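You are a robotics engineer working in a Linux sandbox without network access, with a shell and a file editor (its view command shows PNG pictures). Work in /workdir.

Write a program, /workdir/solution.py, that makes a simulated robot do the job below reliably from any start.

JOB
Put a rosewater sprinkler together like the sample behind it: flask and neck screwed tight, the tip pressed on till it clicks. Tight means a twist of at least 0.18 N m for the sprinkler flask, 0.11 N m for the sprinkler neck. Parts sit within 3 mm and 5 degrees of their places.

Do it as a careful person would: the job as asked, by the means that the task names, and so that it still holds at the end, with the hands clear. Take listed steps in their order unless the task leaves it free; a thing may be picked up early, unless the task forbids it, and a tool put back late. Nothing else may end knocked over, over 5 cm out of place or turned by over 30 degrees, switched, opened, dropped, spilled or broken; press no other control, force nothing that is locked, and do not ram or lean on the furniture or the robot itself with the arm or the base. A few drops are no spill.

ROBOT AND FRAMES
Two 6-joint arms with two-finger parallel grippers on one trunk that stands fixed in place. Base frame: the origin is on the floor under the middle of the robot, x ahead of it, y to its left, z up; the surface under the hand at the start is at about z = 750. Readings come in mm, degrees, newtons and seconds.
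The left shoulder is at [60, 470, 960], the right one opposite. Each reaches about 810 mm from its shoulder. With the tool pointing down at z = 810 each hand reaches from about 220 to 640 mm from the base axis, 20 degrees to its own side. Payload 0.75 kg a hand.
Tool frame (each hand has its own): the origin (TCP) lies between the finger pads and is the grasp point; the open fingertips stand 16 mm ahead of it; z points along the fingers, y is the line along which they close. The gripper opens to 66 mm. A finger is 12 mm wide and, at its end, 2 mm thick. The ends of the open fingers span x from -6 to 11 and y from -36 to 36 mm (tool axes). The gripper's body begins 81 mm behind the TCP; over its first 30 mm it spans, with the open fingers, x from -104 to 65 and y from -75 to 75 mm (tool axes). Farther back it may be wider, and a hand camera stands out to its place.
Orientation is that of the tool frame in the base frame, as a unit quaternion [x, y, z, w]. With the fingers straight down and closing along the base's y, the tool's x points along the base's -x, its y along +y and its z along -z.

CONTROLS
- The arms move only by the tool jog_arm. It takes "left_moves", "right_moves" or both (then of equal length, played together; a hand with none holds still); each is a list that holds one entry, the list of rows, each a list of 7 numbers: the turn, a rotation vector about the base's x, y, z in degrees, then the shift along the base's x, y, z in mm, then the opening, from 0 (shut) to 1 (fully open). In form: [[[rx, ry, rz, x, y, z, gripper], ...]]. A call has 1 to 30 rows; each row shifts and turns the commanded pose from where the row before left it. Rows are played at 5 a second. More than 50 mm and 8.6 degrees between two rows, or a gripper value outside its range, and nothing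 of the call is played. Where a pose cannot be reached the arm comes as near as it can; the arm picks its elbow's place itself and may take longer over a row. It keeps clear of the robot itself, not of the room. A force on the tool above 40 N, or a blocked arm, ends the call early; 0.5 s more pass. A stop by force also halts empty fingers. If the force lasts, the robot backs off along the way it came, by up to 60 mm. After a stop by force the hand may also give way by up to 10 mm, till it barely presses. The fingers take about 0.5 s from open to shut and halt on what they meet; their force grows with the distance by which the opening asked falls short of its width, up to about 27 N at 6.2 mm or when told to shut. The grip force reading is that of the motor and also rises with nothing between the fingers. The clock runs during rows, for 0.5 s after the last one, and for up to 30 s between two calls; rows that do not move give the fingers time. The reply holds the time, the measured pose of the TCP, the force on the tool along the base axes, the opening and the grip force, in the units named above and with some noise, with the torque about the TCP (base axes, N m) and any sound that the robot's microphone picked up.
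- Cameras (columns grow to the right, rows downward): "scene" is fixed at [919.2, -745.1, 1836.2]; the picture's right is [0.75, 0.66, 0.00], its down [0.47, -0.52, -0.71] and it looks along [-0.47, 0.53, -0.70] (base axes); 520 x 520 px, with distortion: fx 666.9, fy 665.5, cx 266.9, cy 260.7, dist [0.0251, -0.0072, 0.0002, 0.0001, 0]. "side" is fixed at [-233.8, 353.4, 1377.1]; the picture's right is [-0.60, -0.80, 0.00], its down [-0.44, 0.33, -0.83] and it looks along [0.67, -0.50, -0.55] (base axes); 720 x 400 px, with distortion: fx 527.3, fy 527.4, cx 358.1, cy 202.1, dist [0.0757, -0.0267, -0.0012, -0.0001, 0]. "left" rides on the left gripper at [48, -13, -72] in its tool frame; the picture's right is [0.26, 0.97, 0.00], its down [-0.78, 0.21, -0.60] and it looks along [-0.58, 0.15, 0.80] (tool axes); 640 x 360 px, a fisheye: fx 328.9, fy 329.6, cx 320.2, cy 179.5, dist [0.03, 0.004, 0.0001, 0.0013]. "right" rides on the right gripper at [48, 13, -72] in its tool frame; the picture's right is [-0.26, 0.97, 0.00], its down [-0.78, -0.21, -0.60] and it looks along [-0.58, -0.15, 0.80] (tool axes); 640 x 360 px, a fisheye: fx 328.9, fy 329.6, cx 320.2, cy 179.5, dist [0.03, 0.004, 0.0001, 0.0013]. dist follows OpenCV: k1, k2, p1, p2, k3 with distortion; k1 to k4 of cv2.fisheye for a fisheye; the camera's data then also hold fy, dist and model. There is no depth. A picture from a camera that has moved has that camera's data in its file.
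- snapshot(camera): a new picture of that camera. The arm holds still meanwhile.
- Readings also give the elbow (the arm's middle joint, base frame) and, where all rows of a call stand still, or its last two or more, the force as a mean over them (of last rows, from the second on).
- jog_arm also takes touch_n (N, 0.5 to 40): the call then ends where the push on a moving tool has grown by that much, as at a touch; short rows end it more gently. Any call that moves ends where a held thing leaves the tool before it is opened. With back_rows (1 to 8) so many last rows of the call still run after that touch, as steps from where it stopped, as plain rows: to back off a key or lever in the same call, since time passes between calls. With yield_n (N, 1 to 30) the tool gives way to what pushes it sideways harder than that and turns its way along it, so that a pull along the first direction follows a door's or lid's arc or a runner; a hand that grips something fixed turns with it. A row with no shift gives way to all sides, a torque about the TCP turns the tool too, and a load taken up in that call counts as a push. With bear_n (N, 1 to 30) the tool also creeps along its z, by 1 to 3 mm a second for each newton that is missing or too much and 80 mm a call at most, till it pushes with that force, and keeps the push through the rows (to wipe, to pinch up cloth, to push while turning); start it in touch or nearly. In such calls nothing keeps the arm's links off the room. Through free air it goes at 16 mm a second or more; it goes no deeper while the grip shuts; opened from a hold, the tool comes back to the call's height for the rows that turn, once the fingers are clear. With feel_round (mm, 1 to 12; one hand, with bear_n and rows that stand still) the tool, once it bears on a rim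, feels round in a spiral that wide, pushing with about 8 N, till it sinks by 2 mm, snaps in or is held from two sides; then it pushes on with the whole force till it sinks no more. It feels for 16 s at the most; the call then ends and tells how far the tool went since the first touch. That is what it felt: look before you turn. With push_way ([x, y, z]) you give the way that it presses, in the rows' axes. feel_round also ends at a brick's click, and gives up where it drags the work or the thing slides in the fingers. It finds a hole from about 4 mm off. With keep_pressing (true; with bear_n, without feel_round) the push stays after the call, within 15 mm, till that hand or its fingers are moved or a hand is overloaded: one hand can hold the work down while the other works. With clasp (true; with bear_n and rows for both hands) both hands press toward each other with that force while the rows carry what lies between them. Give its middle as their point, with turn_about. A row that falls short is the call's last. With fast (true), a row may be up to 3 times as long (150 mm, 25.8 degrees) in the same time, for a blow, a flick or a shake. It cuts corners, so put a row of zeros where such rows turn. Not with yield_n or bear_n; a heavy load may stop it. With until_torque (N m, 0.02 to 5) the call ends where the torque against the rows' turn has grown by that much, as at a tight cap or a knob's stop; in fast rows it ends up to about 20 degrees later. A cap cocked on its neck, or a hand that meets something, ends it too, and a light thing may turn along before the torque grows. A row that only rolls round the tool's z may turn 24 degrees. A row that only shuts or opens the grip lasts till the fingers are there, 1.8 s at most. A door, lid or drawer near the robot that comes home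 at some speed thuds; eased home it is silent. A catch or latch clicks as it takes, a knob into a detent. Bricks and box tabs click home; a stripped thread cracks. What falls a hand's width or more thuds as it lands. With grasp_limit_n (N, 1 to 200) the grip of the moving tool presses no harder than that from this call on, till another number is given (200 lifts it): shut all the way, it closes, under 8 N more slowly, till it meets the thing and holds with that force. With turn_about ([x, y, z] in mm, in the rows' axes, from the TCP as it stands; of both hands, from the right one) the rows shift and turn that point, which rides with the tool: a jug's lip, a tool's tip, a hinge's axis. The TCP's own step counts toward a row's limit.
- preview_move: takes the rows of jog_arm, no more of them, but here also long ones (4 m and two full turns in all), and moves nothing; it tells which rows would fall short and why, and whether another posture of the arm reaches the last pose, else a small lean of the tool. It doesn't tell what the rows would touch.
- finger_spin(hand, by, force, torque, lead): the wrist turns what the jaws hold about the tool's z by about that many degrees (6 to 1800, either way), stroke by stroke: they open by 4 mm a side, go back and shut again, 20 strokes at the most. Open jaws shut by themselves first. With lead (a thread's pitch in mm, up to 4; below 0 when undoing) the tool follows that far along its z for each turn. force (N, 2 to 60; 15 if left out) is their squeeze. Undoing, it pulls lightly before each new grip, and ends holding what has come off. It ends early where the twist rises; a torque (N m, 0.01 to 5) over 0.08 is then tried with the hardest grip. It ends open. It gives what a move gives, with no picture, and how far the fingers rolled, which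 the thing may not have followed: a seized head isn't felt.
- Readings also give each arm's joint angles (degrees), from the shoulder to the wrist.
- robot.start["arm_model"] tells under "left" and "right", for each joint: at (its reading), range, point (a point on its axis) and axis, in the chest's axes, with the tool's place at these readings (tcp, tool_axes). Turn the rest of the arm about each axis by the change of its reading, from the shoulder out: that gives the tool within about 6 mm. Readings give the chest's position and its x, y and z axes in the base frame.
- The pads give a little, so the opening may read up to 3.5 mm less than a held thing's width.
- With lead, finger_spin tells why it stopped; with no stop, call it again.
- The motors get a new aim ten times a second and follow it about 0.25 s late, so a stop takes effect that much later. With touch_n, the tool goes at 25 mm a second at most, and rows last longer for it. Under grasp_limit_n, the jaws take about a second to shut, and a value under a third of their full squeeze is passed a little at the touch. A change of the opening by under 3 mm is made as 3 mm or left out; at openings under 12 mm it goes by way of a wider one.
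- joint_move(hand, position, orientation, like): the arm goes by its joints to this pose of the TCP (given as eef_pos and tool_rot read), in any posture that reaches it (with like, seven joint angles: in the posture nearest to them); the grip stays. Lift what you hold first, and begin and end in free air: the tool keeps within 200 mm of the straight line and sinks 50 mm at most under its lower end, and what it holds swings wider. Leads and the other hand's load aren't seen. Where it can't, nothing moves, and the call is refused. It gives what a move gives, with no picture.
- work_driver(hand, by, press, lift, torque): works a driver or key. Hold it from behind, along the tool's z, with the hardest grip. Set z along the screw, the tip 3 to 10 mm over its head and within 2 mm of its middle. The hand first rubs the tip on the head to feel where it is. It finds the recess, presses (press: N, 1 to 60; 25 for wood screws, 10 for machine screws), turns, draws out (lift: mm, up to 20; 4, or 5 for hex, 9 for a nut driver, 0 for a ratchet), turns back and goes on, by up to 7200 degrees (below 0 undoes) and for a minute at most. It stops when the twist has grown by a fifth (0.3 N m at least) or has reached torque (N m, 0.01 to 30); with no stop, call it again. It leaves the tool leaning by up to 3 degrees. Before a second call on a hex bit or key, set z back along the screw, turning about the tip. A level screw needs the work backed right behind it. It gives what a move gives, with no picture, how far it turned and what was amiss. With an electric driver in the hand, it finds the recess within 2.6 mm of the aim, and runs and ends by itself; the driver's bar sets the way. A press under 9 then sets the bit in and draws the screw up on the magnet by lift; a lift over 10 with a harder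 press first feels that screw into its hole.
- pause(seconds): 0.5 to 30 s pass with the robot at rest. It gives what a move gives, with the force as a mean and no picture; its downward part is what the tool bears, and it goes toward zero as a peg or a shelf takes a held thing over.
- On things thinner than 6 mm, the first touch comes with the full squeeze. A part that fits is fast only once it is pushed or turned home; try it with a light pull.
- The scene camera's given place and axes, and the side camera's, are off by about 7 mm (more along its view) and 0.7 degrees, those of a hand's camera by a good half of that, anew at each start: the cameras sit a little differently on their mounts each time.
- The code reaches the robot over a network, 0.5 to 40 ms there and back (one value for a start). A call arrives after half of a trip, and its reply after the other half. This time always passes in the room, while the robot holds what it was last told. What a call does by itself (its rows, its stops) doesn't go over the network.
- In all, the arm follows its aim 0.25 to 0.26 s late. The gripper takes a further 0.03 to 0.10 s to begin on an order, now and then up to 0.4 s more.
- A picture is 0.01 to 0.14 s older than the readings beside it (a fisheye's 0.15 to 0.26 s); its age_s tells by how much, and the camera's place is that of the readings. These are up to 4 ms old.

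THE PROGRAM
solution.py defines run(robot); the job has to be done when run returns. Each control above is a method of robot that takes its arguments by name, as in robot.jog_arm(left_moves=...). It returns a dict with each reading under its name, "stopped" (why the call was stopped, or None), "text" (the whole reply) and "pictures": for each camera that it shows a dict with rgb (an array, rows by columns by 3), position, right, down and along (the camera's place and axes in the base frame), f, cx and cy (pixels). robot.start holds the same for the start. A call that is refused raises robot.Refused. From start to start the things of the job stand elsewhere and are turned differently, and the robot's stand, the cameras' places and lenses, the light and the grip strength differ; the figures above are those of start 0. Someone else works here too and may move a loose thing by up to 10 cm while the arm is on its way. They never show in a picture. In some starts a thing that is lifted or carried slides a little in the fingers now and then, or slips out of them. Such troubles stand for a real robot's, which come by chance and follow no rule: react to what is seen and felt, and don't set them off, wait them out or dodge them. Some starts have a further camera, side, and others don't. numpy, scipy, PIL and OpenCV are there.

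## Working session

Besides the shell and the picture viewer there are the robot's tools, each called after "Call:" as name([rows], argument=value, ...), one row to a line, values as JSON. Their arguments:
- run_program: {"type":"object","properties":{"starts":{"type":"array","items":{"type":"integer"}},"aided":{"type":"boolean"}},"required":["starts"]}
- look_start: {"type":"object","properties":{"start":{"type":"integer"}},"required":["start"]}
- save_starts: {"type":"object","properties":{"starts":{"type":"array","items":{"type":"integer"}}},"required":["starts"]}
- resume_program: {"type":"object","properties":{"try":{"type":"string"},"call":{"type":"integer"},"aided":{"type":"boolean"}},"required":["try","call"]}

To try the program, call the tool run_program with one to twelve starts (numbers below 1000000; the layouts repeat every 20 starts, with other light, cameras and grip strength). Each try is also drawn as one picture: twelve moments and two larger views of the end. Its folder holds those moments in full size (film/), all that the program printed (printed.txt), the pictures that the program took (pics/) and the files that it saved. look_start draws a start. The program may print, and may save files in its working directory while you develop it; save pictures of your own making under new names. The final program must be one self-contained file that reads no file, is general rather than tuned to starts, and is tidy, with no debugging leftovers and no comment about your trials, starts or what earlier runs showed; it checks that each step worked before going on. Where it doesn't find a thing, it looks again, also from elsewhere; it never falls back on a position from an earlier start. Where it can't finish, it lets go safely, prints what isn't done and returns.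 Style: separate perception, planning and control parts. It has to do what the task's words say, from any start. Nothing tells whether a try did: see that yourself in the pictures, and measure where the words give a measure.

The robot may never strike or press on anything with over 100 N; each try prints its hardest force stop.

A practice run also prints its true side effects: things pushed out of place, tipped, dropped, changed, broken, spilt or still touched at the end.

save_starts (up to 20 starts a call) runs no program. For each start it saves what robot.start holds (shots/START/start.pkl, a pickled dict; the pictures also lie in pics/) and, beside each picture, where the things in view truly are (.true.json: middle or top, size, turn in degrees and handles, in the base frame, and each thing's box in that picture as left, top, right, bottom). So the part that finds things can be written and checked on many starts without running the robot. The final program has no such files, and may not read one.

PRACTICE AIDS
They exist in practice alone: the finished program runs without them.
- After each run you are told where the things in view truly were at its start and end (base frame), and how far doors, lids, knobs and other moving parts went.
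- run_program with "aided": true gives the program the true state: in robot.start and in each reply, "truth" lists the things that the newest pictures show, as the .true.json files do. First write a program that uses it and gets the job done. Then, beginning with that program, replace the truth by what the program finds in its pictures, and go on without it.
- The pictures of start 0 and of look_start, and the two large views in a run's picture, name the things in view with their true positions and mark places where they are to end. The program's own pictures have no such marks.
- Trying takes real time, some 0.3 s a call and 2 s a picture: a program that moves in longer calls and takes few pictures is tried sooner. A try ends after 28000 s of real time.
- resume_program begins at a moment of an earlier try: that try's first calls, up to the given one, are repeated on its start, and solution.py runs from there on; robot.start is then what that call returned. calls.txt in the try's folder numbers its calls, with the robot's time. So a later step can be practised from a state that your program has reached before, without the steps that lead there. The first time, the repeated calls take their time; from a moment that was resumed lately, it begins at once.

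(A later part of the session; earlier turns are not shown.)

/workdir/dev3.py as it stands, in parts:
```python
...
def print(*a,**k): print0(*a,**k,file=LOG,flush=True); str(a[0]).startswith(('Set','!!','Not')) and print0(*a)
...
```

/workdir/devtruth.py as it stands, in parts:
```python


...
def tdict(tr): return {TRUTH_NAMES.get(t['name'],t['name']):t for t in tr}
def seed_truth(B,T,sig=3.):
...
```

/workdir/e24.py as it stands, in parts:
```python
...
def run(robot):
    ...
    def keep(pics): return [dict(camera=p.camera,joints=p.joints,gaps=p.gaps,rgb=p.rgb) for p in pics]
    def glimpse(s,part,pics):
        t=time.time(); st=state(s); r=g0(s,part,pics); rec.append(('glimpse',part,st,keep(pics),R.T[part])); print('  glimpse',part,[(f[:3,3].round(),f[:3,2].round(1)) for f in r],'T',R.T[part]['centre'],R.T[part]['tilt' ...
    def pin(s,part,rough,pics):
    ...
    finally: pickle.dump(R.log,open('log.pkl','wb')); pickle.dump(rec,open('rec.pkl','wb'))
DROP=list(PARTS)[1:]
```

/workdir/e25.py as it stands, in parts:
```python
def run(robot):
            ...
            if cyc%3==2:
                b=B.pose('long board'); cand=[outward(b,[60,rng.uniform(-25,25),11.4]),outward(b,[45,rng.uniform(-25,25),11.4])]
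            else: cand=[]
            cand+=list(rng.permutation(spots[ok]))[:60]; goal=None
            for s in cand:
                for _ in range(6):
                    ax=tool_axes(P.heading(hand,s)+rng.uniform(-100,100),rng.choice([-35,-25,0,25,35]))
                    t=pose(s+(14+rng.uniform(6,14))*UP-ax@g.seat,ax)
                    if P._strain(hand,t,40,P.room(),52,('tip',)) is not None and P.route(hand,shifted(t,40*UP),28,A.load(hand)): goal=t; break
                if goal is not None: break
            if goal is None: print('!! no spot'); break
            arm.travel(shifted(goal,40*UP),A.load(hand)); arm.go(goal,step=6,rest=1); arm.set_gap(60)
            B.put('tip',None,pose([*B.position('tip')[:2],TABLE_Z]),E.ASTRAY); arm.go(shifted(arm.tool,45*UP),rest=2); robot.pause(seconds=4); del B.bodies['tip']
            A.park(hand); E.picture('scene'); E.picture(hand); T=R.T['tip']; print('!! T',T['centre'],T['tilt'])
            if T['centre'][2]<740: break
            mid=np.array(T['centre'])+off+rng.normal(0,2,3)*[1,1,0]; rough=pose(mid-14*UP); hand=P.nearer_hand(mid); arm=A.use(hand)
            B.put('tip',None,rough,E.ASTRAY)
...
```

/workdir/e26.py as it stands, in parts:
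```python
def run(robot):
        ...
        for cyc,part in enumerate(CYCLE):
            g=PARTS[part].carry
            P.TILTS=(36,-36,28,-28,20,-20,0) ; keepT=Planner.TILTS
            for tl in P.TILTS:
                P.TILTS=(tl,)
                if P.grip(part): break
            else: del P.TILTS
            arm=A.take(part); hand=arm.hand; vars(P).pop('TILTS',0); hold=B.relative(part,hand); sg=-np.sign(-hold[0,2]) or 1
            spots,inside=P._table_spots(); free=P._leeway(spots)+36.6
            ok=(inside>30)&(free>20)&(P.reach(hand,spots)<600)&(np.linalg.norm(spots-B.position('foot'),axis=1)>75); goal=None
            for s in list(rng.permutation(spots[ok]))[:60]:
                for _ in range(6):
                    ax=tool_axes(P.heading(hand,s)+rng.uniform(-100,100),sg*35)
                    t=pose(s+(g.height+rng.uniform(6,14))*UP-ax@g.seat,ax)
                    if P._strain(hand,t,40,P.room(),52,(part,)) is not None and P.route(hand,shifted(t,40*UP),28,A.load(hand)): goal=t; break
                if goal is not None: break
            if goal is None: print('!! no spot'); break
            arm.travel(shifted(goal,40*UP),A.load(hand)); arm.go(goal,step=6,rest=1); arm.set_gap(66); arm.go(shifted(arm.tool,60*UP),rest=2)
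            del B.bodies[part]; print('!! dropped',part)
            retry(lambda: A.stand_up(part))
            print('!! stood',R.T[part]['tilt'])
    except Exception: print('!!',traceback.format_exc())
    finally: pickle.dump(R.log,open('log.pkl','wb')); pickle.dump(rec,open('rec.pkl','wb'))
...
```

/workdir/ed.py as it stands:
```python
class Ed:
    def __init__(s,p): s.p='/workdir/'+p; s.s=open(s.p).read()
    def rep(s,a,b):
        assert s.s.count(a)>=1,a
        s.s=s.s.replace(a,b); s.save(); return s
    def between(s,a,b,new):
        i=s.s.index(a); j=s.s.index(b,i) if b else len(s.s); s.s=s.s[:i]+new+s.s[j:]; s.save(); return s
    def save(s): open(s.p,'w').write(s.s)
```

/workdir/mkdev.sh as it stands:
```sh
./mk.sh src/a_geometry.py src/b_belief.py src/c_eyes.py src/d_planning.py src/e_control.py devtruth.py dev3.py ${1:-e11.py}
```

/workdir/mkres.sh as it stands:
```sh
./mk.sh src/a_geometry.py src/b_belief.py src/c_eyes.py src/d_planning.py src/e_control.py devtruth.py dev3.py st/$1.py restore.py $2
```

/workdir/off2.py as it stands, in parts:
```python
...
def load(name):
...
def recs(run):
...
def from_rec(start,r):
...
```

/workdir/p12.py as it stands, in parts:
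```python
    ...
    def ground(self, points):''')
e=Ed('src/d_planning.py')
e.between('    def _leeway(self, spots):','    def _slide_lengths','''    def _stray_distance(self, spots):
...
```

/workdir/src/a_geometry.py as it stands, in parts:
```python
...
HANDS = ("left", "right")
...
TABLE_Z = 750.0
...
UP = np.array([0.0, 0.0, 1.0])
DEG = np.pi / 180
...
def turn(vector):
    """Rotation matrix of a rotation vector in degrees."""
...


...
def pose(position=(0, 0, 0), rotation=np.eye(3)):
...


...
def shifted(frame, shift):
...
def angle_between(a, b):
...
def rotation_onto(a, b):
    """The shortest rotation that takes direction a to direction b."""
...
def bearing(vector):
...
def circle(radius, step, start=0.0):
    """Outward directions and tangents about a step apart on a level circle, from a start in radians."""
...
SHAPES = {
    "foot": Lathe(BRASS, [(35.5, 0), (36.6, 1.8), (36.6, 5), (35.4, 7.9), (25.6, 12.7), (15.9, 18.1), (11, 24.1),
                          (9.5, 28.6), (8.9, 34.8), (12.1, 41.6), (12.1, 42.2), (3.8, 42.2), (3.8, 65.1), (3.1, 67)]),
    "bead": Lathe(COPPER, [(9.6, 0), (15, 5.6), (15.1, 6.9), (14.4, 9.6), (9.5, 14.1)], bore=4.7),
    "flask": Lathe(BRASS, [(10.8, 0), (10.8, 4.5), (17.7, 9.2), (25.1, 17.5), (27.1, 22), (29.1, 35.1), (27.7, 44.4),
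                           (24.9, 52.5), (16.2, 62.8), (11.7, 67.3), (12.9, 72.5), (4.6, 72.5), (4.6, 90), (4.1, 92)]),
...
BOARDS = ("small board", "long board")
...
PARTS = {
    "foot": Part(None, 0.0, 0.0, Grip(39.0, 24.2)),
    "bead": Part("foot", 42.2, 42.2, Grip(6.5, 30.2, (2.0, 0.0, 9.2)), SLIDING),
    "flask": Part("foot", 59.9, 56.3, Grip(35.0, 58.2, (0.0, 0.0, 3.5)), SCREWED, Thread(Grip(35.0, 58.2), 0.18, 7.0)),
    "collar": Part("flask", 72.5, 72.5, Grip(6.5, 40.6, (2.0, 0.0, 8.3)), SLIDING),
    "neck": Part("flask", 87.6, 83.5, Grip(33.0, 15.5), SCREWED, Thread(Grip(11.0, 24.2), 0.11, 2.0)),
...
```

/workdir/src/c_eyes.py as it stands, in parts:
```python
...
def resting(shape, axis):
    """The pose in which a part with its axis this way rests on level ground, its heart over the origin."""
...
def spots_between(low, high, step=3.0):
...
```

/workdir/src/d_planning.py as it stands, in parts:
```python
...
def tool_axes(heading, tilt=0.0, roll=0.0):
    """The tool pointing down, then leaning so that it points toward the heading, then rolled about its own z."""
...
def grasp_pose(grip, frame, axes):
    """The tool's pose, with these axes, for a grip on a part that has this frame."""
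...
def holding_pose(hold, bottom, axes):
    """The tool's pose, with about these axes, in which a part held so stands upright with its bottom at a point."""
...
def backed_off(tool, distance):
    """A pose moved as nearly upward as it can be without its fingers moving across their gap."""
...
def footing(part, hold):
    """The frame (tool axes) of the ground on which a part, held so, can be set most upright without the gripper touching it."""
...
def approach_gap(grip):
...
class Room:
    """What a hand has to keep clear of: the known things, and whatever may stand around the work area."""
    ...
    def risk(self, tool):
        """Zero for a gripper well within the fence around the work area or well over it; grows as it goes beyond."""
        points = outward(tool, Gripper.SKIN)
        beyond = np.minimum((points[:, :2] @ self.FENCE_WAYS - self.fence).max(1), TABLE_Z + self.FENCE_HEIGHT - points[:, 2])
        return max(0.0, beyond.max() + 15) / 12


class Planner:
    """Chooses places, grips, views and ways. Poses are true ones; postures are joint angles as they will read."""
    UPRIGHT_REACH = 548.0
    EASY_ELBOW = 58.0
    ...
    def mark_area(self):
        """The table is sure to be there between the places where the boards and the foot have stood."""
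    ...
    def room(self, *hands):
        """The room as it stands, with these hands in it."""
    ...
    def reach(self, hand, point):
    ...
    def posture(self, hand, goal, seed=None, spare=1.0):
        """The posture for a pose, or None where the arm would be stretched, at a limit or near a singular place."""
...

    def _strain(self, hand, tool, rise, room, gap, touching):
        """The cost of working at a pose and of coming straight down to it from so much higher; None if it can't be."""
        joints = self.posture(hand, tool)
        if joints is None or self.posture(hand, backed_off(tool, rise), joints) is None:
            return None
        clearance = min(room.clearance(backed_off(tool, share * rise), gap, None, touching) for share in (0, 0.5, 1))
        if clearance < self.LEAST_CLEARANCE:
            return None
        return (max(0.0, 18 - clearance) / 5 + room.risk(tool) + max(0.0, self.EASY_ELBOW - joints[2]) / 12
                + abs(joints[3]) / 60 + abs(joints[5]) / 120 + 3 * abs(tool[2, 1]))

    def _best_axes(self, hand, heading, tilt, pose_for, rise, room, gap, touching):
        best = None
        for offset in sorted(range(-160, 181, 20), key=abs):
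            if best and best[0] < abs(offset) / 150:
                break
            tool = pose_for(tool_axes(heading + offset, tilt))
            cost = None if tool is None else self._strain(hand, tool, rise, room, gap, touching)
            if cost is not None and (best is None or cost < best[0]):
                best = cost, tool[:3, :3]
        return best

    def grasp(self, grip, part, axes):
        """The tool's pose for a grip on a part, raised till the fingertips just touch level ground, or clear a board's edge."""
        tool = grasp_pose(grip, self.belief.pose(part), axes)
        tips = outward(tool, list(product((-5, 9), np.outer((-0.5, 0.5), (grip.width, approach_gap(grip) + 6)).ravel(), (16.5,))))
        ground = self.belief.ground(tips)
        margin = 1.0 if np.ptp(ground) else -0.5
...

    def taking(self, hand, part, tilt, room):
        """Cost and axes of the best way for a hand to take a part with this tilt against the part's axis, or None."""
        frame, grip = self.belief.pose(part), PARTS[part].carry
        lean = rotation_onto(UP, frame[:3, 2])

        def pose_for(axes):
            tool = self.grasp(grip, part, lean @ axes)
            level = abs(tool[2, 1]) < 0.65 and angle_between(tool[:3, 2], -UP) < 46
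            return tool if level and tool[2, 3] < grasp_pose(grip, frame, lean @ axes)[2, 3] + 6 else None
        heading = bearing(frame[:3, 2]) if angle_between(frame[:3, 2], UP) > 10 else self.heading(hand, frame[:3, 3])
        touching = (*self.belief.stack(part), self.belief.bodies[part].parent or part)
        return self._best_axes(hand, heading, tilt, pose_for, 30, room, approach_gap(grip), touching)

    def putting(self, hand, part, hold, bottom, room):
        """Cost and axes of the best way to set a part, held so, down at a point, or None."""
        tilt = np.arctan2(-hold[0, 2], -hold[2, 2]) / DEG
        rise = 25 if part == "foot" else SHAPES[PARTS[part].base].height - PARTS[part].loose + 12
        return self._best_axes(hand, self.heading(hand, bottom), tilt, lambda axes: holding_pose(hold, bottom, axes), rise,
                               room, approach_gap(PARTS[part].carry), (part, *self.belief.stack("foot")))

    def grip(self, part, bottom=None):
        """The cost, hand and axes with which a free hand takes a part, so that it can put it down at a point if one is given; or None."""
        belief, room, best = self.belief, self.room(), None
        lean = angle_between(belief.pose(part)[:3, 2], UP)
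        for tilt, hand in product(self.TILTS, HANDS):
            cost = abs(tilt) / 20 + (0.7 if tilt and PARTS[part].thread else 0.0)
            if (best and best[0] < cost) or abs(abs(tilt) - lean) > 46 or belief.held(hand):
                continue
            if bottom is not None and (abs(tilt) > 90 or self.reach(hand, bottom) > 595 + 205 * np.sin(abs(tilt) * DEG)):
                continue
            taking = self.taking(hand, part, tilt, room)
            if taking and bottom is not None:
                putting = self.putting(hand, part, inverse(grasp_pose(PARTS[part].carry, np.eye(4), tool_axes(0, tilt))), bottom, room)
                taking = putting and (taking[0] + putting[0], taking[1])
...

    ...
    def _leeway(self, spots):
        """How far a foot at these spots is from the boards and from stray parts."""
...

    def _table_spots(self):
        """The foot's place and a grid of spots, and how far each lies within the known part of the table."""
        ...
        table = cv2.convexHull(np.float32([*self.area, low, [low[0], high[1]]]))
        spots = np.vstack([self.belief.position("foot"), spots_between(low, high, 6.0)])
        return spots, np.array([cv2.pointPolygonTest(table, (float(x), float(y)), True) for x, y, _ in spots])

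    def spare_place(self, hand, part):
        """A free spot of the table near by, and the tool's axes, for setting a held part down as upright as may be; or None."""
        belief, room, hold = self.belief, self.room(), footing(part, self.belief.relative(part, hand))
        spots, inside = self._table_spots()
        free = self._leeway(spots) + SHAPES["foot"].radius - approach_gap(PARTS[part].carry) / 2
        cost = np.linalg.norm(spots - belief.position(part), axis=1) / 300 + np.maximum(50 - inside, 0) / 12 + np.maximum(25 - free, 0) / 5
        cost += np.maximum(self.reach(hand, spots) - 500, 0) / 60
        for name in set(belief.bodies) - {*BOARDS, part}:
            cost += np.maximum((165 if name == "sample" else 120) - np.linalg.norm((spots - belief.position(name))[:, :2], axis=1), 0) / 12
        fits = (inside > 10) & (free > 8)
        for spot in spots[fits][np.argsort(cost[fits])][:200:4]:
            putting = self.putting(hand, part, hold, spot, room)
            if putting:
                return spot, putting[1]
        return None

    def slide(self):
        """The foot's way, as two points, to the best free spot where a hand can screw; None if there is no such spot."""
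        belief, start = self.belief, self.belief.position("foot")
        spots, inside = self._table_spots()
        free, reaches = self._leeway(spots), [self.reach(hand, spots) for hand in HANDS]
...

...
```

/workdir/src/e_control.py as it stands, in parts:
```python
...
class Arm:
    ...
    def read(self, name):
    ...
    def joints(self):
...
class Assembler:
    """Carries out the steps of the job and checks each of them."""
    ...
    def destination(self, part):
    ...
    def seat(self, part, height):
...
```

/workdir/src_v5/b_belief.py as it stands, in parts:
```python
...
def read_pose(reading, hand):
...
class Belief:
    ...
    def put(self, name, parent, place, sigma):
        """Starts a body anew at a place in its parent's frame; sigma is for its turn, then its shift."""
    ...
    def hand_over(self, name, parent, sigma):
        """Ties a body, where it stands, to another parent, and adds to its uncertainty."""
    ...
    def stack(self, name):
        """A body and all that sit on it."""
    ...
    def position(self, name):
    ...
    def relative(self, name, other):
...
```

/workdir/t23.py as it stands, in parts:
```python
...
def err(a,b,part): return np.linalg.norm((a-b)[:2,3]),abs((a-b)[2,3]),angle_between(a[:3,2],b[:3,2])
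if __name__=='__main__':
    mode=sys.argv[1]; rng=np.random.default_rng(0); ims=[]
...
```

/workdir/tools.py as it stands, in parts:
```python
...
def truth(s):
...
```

View /workdir/runs/059_start8/film.png

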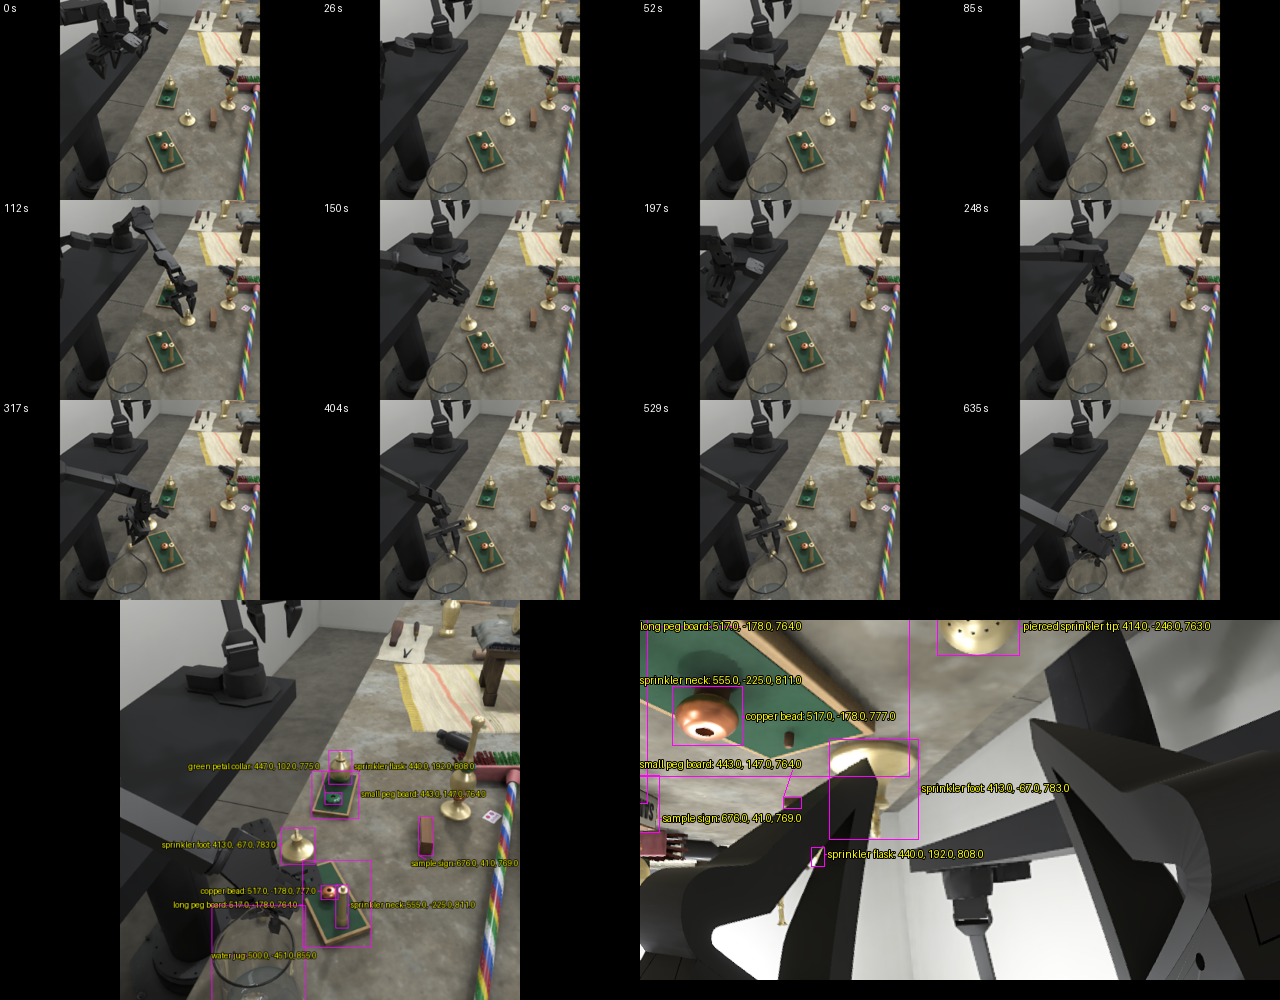

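```bash
cd /workdir && export OMP_NUM_THREADS=1 && ls shots | tr '\n' ' ' && cat > t44.py <<'E'
from off2 import *
import tools
exec(open('devtruth.py').read())
def world(s):
    class R:
        start=tools.load(s)
        class Refused(Exception): pass
    A=Assembler(R); B=A.belief; T=tdict(tools.truth(s).values()); seed_truth(B,T)
    if 'sample' in T: B.put('sample',None,pose([*T['sample']['centre'][:2],TABLE_Z]),[.02,.02,.01,2,2,.1])
    P=A.planner; P.mark_area(); P.table_edge=P.area[:,0].min()-45
    for h,a in A.arms.items(): B.joints[h]=P.posture(h,a.home,spare=0)
    return A,B,P,T
if __name__=='__main__':
  for s in range(20):
    A,B,P,T=world(s); w=P.slide(); out=[]; room=P.room()
    if w and np.linalg.norm(w[-1]-B.position('foot'))>10:
        g=P.grip('foot',w[-1]); out.append('foot %.1f'%room.risk(P.grasp(PARTS['foot'].carry,'foot',g[2]))); B.put('foot',None,pose(w[-1]),A.ON_TABLE)
    for part in list(PARTS)[1:]:
        g=P.grip(part,A.destination(part)); room=P.room(); t=P.grasp(PARTS[part].carry,part,g[2]); out.append('%s %.1f t%d'%(part,room.risk(t),angle_between(t[:3,2],-UP))); A.seat(part,PARTS[part].home)
    def beyond(n,r): return 'n/a' if n not in T else '%.0f'%((np.array(T[n]['centre'][:2])@Room.FENCE_WAYS-room.fence).max()-r+68)
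    print(s,' | '.join(out),'jug',beyond('jug',T['jug']['size'][0]/2 if 'jug' in T else 0),T.get('jug',{}).get('size'))
E
python t44.py; python - <<'E'
import sys; sys.path.insert(0,'/workdir')
from off2 import *
st,rec=recs('059_start8'); A,B,P,_=from_rec(st,rec[-1]); L=pickle.load(open('/workdir/runs/059_start8/log.pkl','rb'))
for i in (263,265,267):
    t=read_pose(L[i][2],'right') if 'right_eef_pos' in L[i][2] else None
    if t is not None: print(i,t[:3,3],t[:3,2],P.room().risk(t),L[i][2]['right_elbow'])
E
```

```text
0 1 10 11 12 13 14 15 16 17 18 19 2 3 4 5 6 7 8 9 0 foot 0.3 | bead 0.0 t12 | flask 0.0 t0 | collar 0.0 t0 | neck 0.0 t20 | tip 0.0 t20 jug 49 [175.0, 119.0, 210.0]
1 foot 0.1 | bead 0.0 t11 | flask 0.0 t0 | collar 0.0 t0 | neck 0.0 t20 | tip 0.0 t20 jug 42 [175.0, 119.0, 210.0]
2 foot 0.0 | bead 0.0 t12 | flask 0.1 t0 | collar 0.0 t0 | neck 0.0 t20 | tip 0.0 t11 jug 47 [175.0, 119.0, 210.0]
3 foot 0.0 | bead 0.0 t12 | flask 0.0 t0 | collar 0.0 t20 | neck 0.0 t0 | tip 0.0 t0 jug 78 [175.0, 119.0, 210.0]
4 foot 0.0 | bead 0.0 t11 | flask 0.2 t0 | collar 0.0 t12 | neck 0.0 t0 | tip 0.0 t0 jug 59 [175.0, 119.0, 210.0]
5 foot 0.0 | bead 0.0 t12 | flask 0.1 t12 | collar 0.0 t20 | neck 0.0 t0 | tip 0.1 t20 jug 94 [175.0, 119.0, 210.0]
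6 foot 0.0 | bead 0.5 t12 | flask 0.1 t0 | collar 0.0 t0 | neck 0.3 t20 | tip 0.0 t28 jug 50 [175.0, 119.0, 210.0]
7 foot 0.2 | bead 0.0 t12 | flask 0.0 t0 | collar 0.2 t0 | neck 0.0 t20 | tip 0.0 t12 jug 112 [175.0, 119.0, 210.0]
8 foot 0.0 | bead 0.0 t11 | flask 0.0 t28 | collar 0.0 t28 | neck 0.0 t0 | tip 0.0 t20 jug 90 [175.0, 119.0, 210.0]
9 bead 0.0 t19 | flask 0.0 t0 | collar 0.0 t12 | neck 0.0 t36 | tip 0.0 t12 jug 66 [175.0, 119.0, 210.0]
10 foot 0.0 | bead 0.0 t11 | flask 0.0 t0 | collar 0.0 t12 | neck 0.0 t0 | tip 0.0 t12 jug 52 [175.0, 119.0, 210.0]
11 foot 0.4 | bead 0.0 t20 | flask 0.0 t0 | collar 0.0 t0 | neck 0.0 t36 | tip 0.0 t28 jug 42 [175.0, 119.0, 210.0]
12 bead 0.0 t27 | flask 0.0 t0 | collar 0.0 t11 | neck 0.0 t35 | tip 0.0 t11 jug 42 [175.0, 119.0, 210.0]
13 foot 0.0 | bead 0.0 t12 | flask 0.0 t0 | collar 0.0 t0 | neck 0.0 t20 | tip 0.0 t28 jug 44 [175.0, 119.0, 210.0]
14 foot 0.0 | bead 0.0 t12 | flask 0.0 t20 | collar 0.0 t19 | neck 0.0 t0 | tip 0.0 t12 jug 83 [175.0, 119.0, 210.0]
15 foot 0.0 | bead 0.0 t20 | flask 0.0 t0 | collar 0.2 t0 | neck 0.0 t35 | tip 0.0 t0 jug 78 [175.0, 119.0, 210.0]
16 foot 0.0 | bead 0.0 t20 | flask 0.0 t0 | collar 0.0 t0 | neck 0.0 t36 | tip 0.0 t12 jug 87 [175.0, 119.0, 210.0]
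17 foot 0.1 | bead 0.0 t12 | flask 0.0 t12 | collar 0.0 t20 | neck 0.0 t0 | tip 0.0 t11 jug 53 [175.0, 119.0, 210.0]
18 foot 0.0 | bead 0.0 t12 | flask 0.0 t12 | collar 0.1 t20 | neck 0.0 t0 | tip 0.0 t11 jug 41 [175.0, 119.0, 210.0]
19 foot 0.1 | bead 0.0 t12 | flask 0.0 t0 | collar 0.0 t0 | neck 0.0 t20 | tip 0.0 t12 jug 45 [175.0, 119.0, 210.0]
263 [ 426.4 -222.7  830.9] [ 0.05 -0.3  -0.95] 0.0 [222.0, -330.2, 1177.9]
265 [ 414.4 -247.5  824.9] [-0.43  0.48 -0.77] 7.134852883527785 [276.0, -406.9, 1168.0]
267 [ 422.9 -243.8  820.8] [-0.39  0.49 -0.78] 6.823799875370956 [276.9, -406.1, 1165.7]
```

```bash
cd /workdir && export OMP_NUM_THREADS=1 && python - <<'E'
from ed import Ed
p=Ed('src/d_planning.py')
p.rep('''        return max(0.0, beyond.max() + 15) / 12
''','''        return max(0.0, beyond.max() + 15) / 12

    def greatest_risk(self, point):
        """The risk that may be run to work at a point: a little more than an upright gripper runs there."""
        return 3.0 + max(0.0, (point[:2] @ self.FENCE_WAYS - self.fence).max() + 75) / 12
''')
p.between('    def _strain(self','    def grasp(self, grip','''    def _strain(self, hand, tool, rise, room, gap, touching):
        """The cost of working at a pose and of coming straight down to it from so much higher; endless if it can't be."""
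        risk = room.risk(tool)
        joints = self.posture(hand, tool) if risk < room.greatest_risk(tool[:3, 3]) else None
        if joints is None or self.posture(hand, backed_off(tool, rise), joints) is None:
            return np.inf
        clearance = min(room.clearance(backed_off(tool, share * rise), gap, None, touching) for share in (0, 0.5, 1))
        if clearance < self.LEAST_CLEARANCE:
            return np.inf
        return (max(0.0, 18 - clearance) / 5 + risk + max(0.0, self.EASY_ELBOW - joints[2]) / 12
                + abs(joints[3]) / 60 + abs(joints[5]) / 120 + 3 * abs(tool[2, 1]))

    @staticmethod
    def _best_axes(heading, tilt, judge):
        """The cost and the axes of the cheapest of the tool's poses that a judge makes of axes all around a heading, or None."""
        best = None
        for offset in sorted(range(-160, 181, 20), key=abs):
            if best and best[0] < abs(offset) / 150:
                break
            cost, tool = judge(tool_axes(heading + offset, tilt))
            if cost < (best[0] if best else np.inf):
                best = cost, tool[:3, :3]
        return best

''')
p.between('    def taking(self','    def grip(self, part','''    def taking(self, hand, part, tilt, room):
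        """Cost and axes of the best way for a hand to take a part with this tilt against the part's axis, or None."""
        frame, grip = self.belief.pose(part), PARTS[part].carry
        lean = rotation_onto(UP, frame[:3, 2])
        touching = (*self.belief.stack(part), self.belief.bodies[part].parent or part)

        def judge(axes):
            tool = self.grasp(grip, part, lean @ axes)
            level = abs(tool[2, 1]) < 0.65 and angle_between(tool[:3, 2], -UP) < 46
            deep = tool[2, 3] < grasp_pose(grip, frame, lean @ axes)[2, 3] + 6
            return self._strain(hand, tool, 30, room, approach_gap(grip), touching) if level and deep else np.inf, tool

        heading = bearing(frame[:3, 2]) if angle_between(frame[:3, 2], UP) > 10 else self.heading(hand, frame[:3, 3])
        return self._best_axes(heading, tilt, judge)

    def putting(self, hand, part, hold, bottom, room, again=False):
        """Cost and axes of the best way to set a part, held so, down at a point, or None.

        A part that is to be turned over again has to be taken from the opposite side, so room for that counts as well.
        """
        rise = 25 if part == "foot" else SHAPES[PARTS[part].base].height - PARTS[part].loose + 12
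        manner = rise, room, approach_gap(PARTS[part].carry), (part, *self.belief.stack("foot"))

        def judge(axes):
            tool = holding_pose(hold, bottom, axes)
            cost = self._strain(hand, tool, *manner)
            if again and cost < np.inf:
                cost += min(6.0, *(self._strain(taker, holding_pose(hold, bottom, turn(180 * UP) @ axes), *manner) for taker in HANDS))
            return cost, tool

        return self._best_axes(self.heading(hand, bottom), np.arctan2(-hold[0, 2], -hold[2, 2]) / DEG, judge)

''')
p.between('    def spare_place(self','    def slide(self','''    def spare_place(self, hand, part):
        """A free spot of the table, and the tool's axes, for setting a held part down as upright as may be; or None."""
        belief, room, best = self.belief, self.room(), (np.inf, None)
        hold = belief.relative(part, hand)
        ground = footing(part, hold)
        spots, inside = self._table_spots(15.0)
        free = self._leeway(spots) + SHAPES["foot"].radius - approach_gap(PARTS[part].carry) / 2
        cost = np.linalg.norm(spots - belief.position(part), axis=1) / 300 + np.maximum(50 - inside, 0) / 12 + np.maximum(25 - free, 0) / 5
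        for name in set(belief.bodies) - {*BOARDS, part}:
            cost += np.maximum((165 if name == "sample" else 120) - np.linalg.norm((spots - belief.position(name))[:, :2], axis=1), 0) / 12
        cost[(inside < 10) | (free < 8) | (self.reach(hand, spots) > 700)] = np.inf
        for index in np.argsort(cost)[:100]:
            if cost[index] + 1 >= best[0]:
                break
            putting = self.putting(hand, part, ground, spots[index], room, again=angle_between(hold[:3, 2], ground[:3, 2]) > 10)
            if putting and cost[index] + putting[0] < best[0]:
                best = cost[index] + putting[0], (spots[index], putting[1])
        return best[1]

''')
p.rep("    def _table_spots(self):","    def _table_spots(self, step):").rep("spots_between(low, high, 6.0)","spots_between(low, high, step)").rep("spots, inside = self._table_spots()","spots, inside = self._table_spots(6.0)")
for f in ('e26.py','e25.py'):
    Ed(f).rep("P._table_spots()","P._table_spots(6.)").rep("(part,)) is not None" if f=='e26.py' else "('tip',)) is not None","(part,))<np.inf" if f=='e26.py' else "('tip',))<np.inf")
E
cat > t45.py <<'E'
# offline: simulate standing up a dropped tip beside the nearly whole sprinkler
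from t44 import *
import time,sys
part=sys.argv[1]; rng=np.random.default_rng(int(sys.argv[2]))
FAC={'tip':[(0,27),(66,71),(76,88),(101,120),(140,150),(158,169),(179.9,181)],'flask':[(0,15),(34,45),(66,80),(93,100),(108,181)],'neck':[(0,17),(93,181)]}[part]
def lay(spot,axis):
    l=angle_between(axis,UP); l=next(a for a,b in FAC if l<b); ax=turn(UP*bearing(axis))@turn([0,l,0])@UP
    B.put(part,None,shifted(resting(SHAPES[part],ax),[*spot[:2],B.ground(spot)]),A.ON_TABLE)
for s in range(20):
    A,B,P,T=world(s); w=P.slide()
    if w and np.linalg.norm(w[-1]-B.position('foot'))>10: B.put('foot',None,pose(w[-1]),A.ON_TABLE)
    for q in list(PARTS)[1:list(PARTS).index(part)]: A.seat(q,PARTS[q].home)
    while 1:
        spot=B.position('foot')+np.r_[rng.normal(0,110,2),0]; spot[2]=TABLE_Z; g=B.ground(spot+circle(1,1)[0]*(16 if part=='tip' else 45))
        if spot[0]>P.table_edge+10 and np.linalg.norm(spot-B.position('foot'))>(48 if part=='tip' else 85) and np.ptp(g)==0: break
    l0=rng.choice([66,76,101,158,179.9] if part=='tip' else [93,108]); lay(spot,turn(UP*rng.uniform(0,360))@turn([0,l0,0])@UP); out=[]; t=time.time()
    for go in range(6):
        d=P.grip(part,A.destination(part))
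        if d and (part!='tip' or A.lean(part)<10 or go==5): out.append('DONE %.1f'%d[0] if go<5 else 'direct'); break
        g=P.grip(part)
        if not g:
            w=P.slide()
            if w and np.linalg.norm(w[-1]-B.position('foot'))>10: B.put('foot',None,pose(w[-1]),A.ON_TABLE); out.append('slide')
            g=P.grip(part)
            if not g: out.append('NOGRIP'); break
        _,hand,axes=g; tool=P.grasp(PARTS[part].carry,part,axes); home=B.joints[hand]; B.joints[hand]=P.posture(hand,tool); B.hand_over(part,hand,A.IN_HAND)
        pl=P.spare_place(hand,part)
        if pl is None: out.append('NOSPOT'); break
        hold=B.relative(part,hand); goal=holding_pose(footing(part,hold),*pl); f=goal@hold
        out.append('%s h%d r%.1f>%d (%d,%d) r%.1f'%(hand[0],angle_between(hold[:3,2],-UP),P.room().risk(tool),angle_between(f[:3,2],UP),*pl[0][:2],P.room().risk(goal))); B.joints[hand]=home; lay(pl[0],f[:3,2])
    print(s,'%d'%l0,(spot-0)[:2].round(),' | '.join(out),'%.0fs'%(time.time()-t),flush=True)
E
python t45.py tip 0
```

```text
0 66 [424.  60.] slide | l h75 r0.1>35 (398,81) r0.0 | l h75 r0.0>35 (398,81) r0.0 | l h75 r0.0>35 (398,81) r0.0 | l h75 r0.0>35 (398,81) r0.0 | l h75 r0.0>35 (398,81) r0.0 | direct 29s
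1 179 [498. 153.] l h149 r0.7>111 (306,249) r0.0 | l h104 r0.0>67 (306,249) r0.0 | l h61 r0.0>23 (306,249) r0.0 | DONE 0.8 17s
2 101 [ 335. -192.] r h104 r0.0>65 (447,36) r1.6 | l h36 r0.0>0 (312,231) r0.0 | DONE 0.2 5s
3 66 [261.  11.] slide | r h74 r0.0>29 (278,-16) r0.0 | r h52 r0.0>7 (278,-196) r0.0 | DONE 1.7 9s
4 66 [316. 117.] l h62 r0.0>23 (450,44) r0.0 | DONE 1.0 7s
5 158 [483. -19.] slide | r h149 r0.5>111 (476,0) r0.0 | l h61 r0.0>23 (476,0) r0.0 | DONE 2.0 9s
6 158 [351. -45.] r h150 r0.0>107 (311,-72) r0.0 | r h89 r0.0>51 (326,-102) r0.0 | r h44 r0.0>5 (326,-102) r0.0 | DONE 1.2 12s
7 76 [359.  93.] slide | l h61 r0.0>23 (377,69) r1.5 | DONE 0.2 4s
8 158 [547.   8.] l h164 r0.0>127 (506,8) r0.0 | r h104 r0.0>67 (401,-201) r0.0 | r h36 r0.0>0 (551,-66) r0.0 | DONE 2.0 13s
9 76 [562. 357.] slide | NOGRIP 1s
10 76 [478.   3.] l h105 r2.2>61 (453,-27) r0.0 | r h43 r1.6>5 (318,-267) r0.1 | DONE 0.9 5s
11 76 [432. -61.] r h90 r0.6>45 (476,54) r0.4 | l h51 r2.2>13 (461,144) r0.0 | DONE 1.5 6s
12 158 [494. 186.] slide | l h150 r6.9>111 (303,-98) r0.0 | r h90 r0.0>51 (303,-98) r0.0 | r h52 r0.0>13 (303,-98) r0.0 | DONE 1.3 14s
13 76 [266. -56.] r h75 r0.0>29 (292,-58) r0.5 | r h75 r0.0>35 (292,-133) r0.0 | r h89 r0.0>51 (292,-133) r0.0 | r h89 r0.0>51 (292,-133) r0.0 | r h89 r0.0>51 (292,-133) r0.0 | direct 18s
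14 158 [350. 113.] l h149 r0.0>111 (501,-31) r0.2 | r h74 r0.0>35 (501,-76) r0.0 | r h75 r0.0>29 (501,-31) r0.0 | r h90 r0.0>45 (501,-31) r0.0 | r h90 r0.0>45 (501,-31) r0.0 | direct 19s
15 179 [392. 240.] l h164 r0.5>127 (313,-89) r0.0 | r h134 r0.0>97 (313,-89) r0.0 | r h104 r0.6>67 (313,-89) r0.0 | r h61 r0.6>23 (313,-89) r0.0 | DONE 1.4 12s
16 158 [561. -51.] r h134 r6.3>93 (477,64) r0.5 | l h89 r2.0>51 (342,229) r0.1 | l h51 r0.0>13 (342,229) r0.1 | DONE 0.2 7s
17 179 [361. 171.] l h150 r0.0>107 (463,40) r1.6 | r h61 r0.0>23 (478,-4) r0.0 | DONE 1.4 11s
18 76 [277. -84.] slide | l h90 r0.0>45 (424,-54) r0.0 | r h43 r0.0>5 (334,-54) r0.0 | DONE 2.3 10s
19 158 [480. -22.] r h164 r0.6>127 (263,-55) r0.0 | r h149 r0.0>111 (263,-55) r0.0 | r h104 r0.0>61 (458,64) r0.0 | l h51 r0.9>13 (338,199) r0.0 | DONE 0.2 17s
```

```bash
cd /workdir && export OMP_NUM_THREADS=1 && python - <<'E'
from ed import Ed
p=Ed('src/d_planning.py')
p.rep('''            cost = abs(tilt) / 20 + (0.7 if tilt and PARTS[part].thread else 0.0)
''','''            cost = abs(tilt) / (7 if bottom is None else 20) + (0.7 if tilt and PARTS[part].thread else 0.0)
''')
E
python t45.py tip 0;  python t45.py flask 1
```

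```text
0 66 [424.  60.] slide | l h75 r0.1>35 (398,81) r0.0 | l h75 r0.0>35 (398,81) r0.0 | l h75 r0.0>35 (398,81) r0.0 | l h75 r0.0>35 (398,81) r0.0 | l h75 r0.0>35 (398,81) r0.0 | direct 29s
1 179 [498. 153.] l h149 r0.7>111 (306,249) r0.0 | l h104 r0.0>67 (306,249) r0.0 | l h61 r0.0>23 (306,249) r0.0 | DONE 0.8 18s
2 101 [ 335. -192.] r h104 r0.0>65 (447,36) r1.6 | l h28 r0.0>0 (312,231) r0.0 | DONE 0.2 5s
3 66 [261.  11.] slide | r h74 r0.0>29 (278,-16) r0.0 | l h36 r0.0>0 (278,-16) r0.0 | DONE 1.8 8s
4 66 [316. 117.] l h62 r0.0>23 (450,44) r0.0 | DONE 1.0 8s
5 158 [483. -19.] slide | r h149 r0.5>111 (476,0) r0.0 | l h61 r0.0>23 (476,0) r0.0 | DONE 2.0 9s
6 158 [351. -45.] r h135 r0.0>91 (296,-72) r0.0 | r h89 r0.0>51 (326,-102) r0.0 | r h36 r0.0>0 (326,-102) r0.0 | DONE 1.2 12s
7 76 [359.  93.] slide | l h61 r0.0>23 (377,69) r1.5 | DONE 0.2 5s
8 158 [547.   8.] l h164 r0.0>127 (506,8) r0.0 | r h104 r0.0>67 (401,-201) r0.0 | r h36 r0.0>0 (551,-66) r0.0 | DONE 2.0 13s
9 76 [562. 357.] slide | NOGRIP 1s
10 76 [478.   3.] l h105 r2.2>61 (453,-27) r0.0 | r h28 r2.7>0 (453,-12) r0.0 | DONE 2.0 6s
11 76 [432. -61.] l h52 r0.0>11 (461,144) r0.0 | DONE 1.5 4s
12 158 [494. 186.] slide | l h150 r6.9>111 (303,-98) r0.0 | r h90 r0.0>51 (303,-98) r0.0 | r h52 r0.0>13 (303,-98) r0.0 | DONE 1.3 16s
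13 76 [266. -56.] r h75 r0.0>29 (292,-58) r0.5 | l h61 r0.0>23 (412,181) r0.8 | DONE 0.6 12s
14 158 [350. 113.] l h134 r0.2>97 (501,-31) r0.2 | r h62 r0.0>23 (501,-31) r3.0 | DONE 2.5 7s
15 179 [392. 240.] l h135 r0.0>97 (313,-89) r0.0 | r h89 r1.8>51 (313,-89) r0.0 | r h61 r0.6>23 (313,-89) r0.0 | DONE 1.4 10s
16 158 [561. -51.] r h119 r6.7>81 (477,64) r0.2 | l h51 r2.7>13 (342,229) r0.1 | DONE 0.2 4s
17 179 [361. 171.] l h150 r0.0>107 (463,40) r1.6 | r h61 r0.0>23 (478,-4) r0.0 | DONE 1.4 11s
18 76 [277. -84.] slide | r h51 r0.0>11 (334,-54) r0.0 | DONE 2.3 9s
19 158 [480. -22.] r h164 r0.6>127 (263,-55) r0.0 | r h149 r0.0>111 (263,-55) r0.0 | r h104 r0.0>61 (458,64) r0.0 | l h36 r2.0>0 (338,184) r0.2 | DONE 0.4 13s
0 93 [453.  98.] DONE 11.2 0s
1 108 [268.  20.] DONE 9.4 1s
2 93 [300. 206.] DONE 6.3 1s
3 108 [521.  37.] l h120 r5.8>77 (413,-31) r2.6 | DONE 4.8 4s
4 93 [411. -88.] DONE 11.5 1s
5 93 [484. -31.] DONE 9.6 1s
6 108 [294. -23.] r h90 r0.0>45 (266,-132) r0.0 | DONE 14.8 6s
7 108 [398.  32.] l h105 r0.0>55 (422,54) r0.0 | DONE 8.1 5s
8 93 [496.  -4.] DONE 5.8 1s
9 93 [498. 169.] l h90 r5.2>45 (337,83) r0.0 | DONE 2.9 4s
10 108 [305.  80.] r h89 r0.0>45 (453,-57) r0.0 | DONE 6.0 7s
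11 93 [454.  67.] DONE 11.4 0s
12 108 [581. 151.] l h120 r8.8>71 (288,-83) r0.0 | DONE 6.6 4s
13 93 [507.  61.] DONE 20.3 0s
14 93 [473. -58.] DONE 8.6 1s
15 93 [477. 123.] DONE 6.0 1s
16 93 [317. 274.] l h89 r1.1>45 (327,304) r0.0 | DONE 9.1 3s
17 108 [432.  23.] l h105 r0.0>55 (448,40) r1.6 | DONE 5.1 8s
18 108 [ 437. -106.] r h89 r0.0>39 (319,155) r0.0 | DONE 4.5 5s
19 108 [654. 158.] l h74 r11.7>29 (308,259) r0.0 | DONE 4.1 6s
```

```bash
cd /workdir && python - <<'E'
from ed import Ed
e=Ed('e24.py'); e.rep("DROP=list(PARTS)[1:]","DROP=['tip']")
e.rep("r=g0(s,part,pics); rec.append(('glimpse',part,st,keep(pics),R.T[part]));","r=g0(s,part,pics); rec.append(('glimpse',part,st,keep(pics),R.T[part]));")
E
./mkdev.sh e24.py
```

```text
(no output)
```

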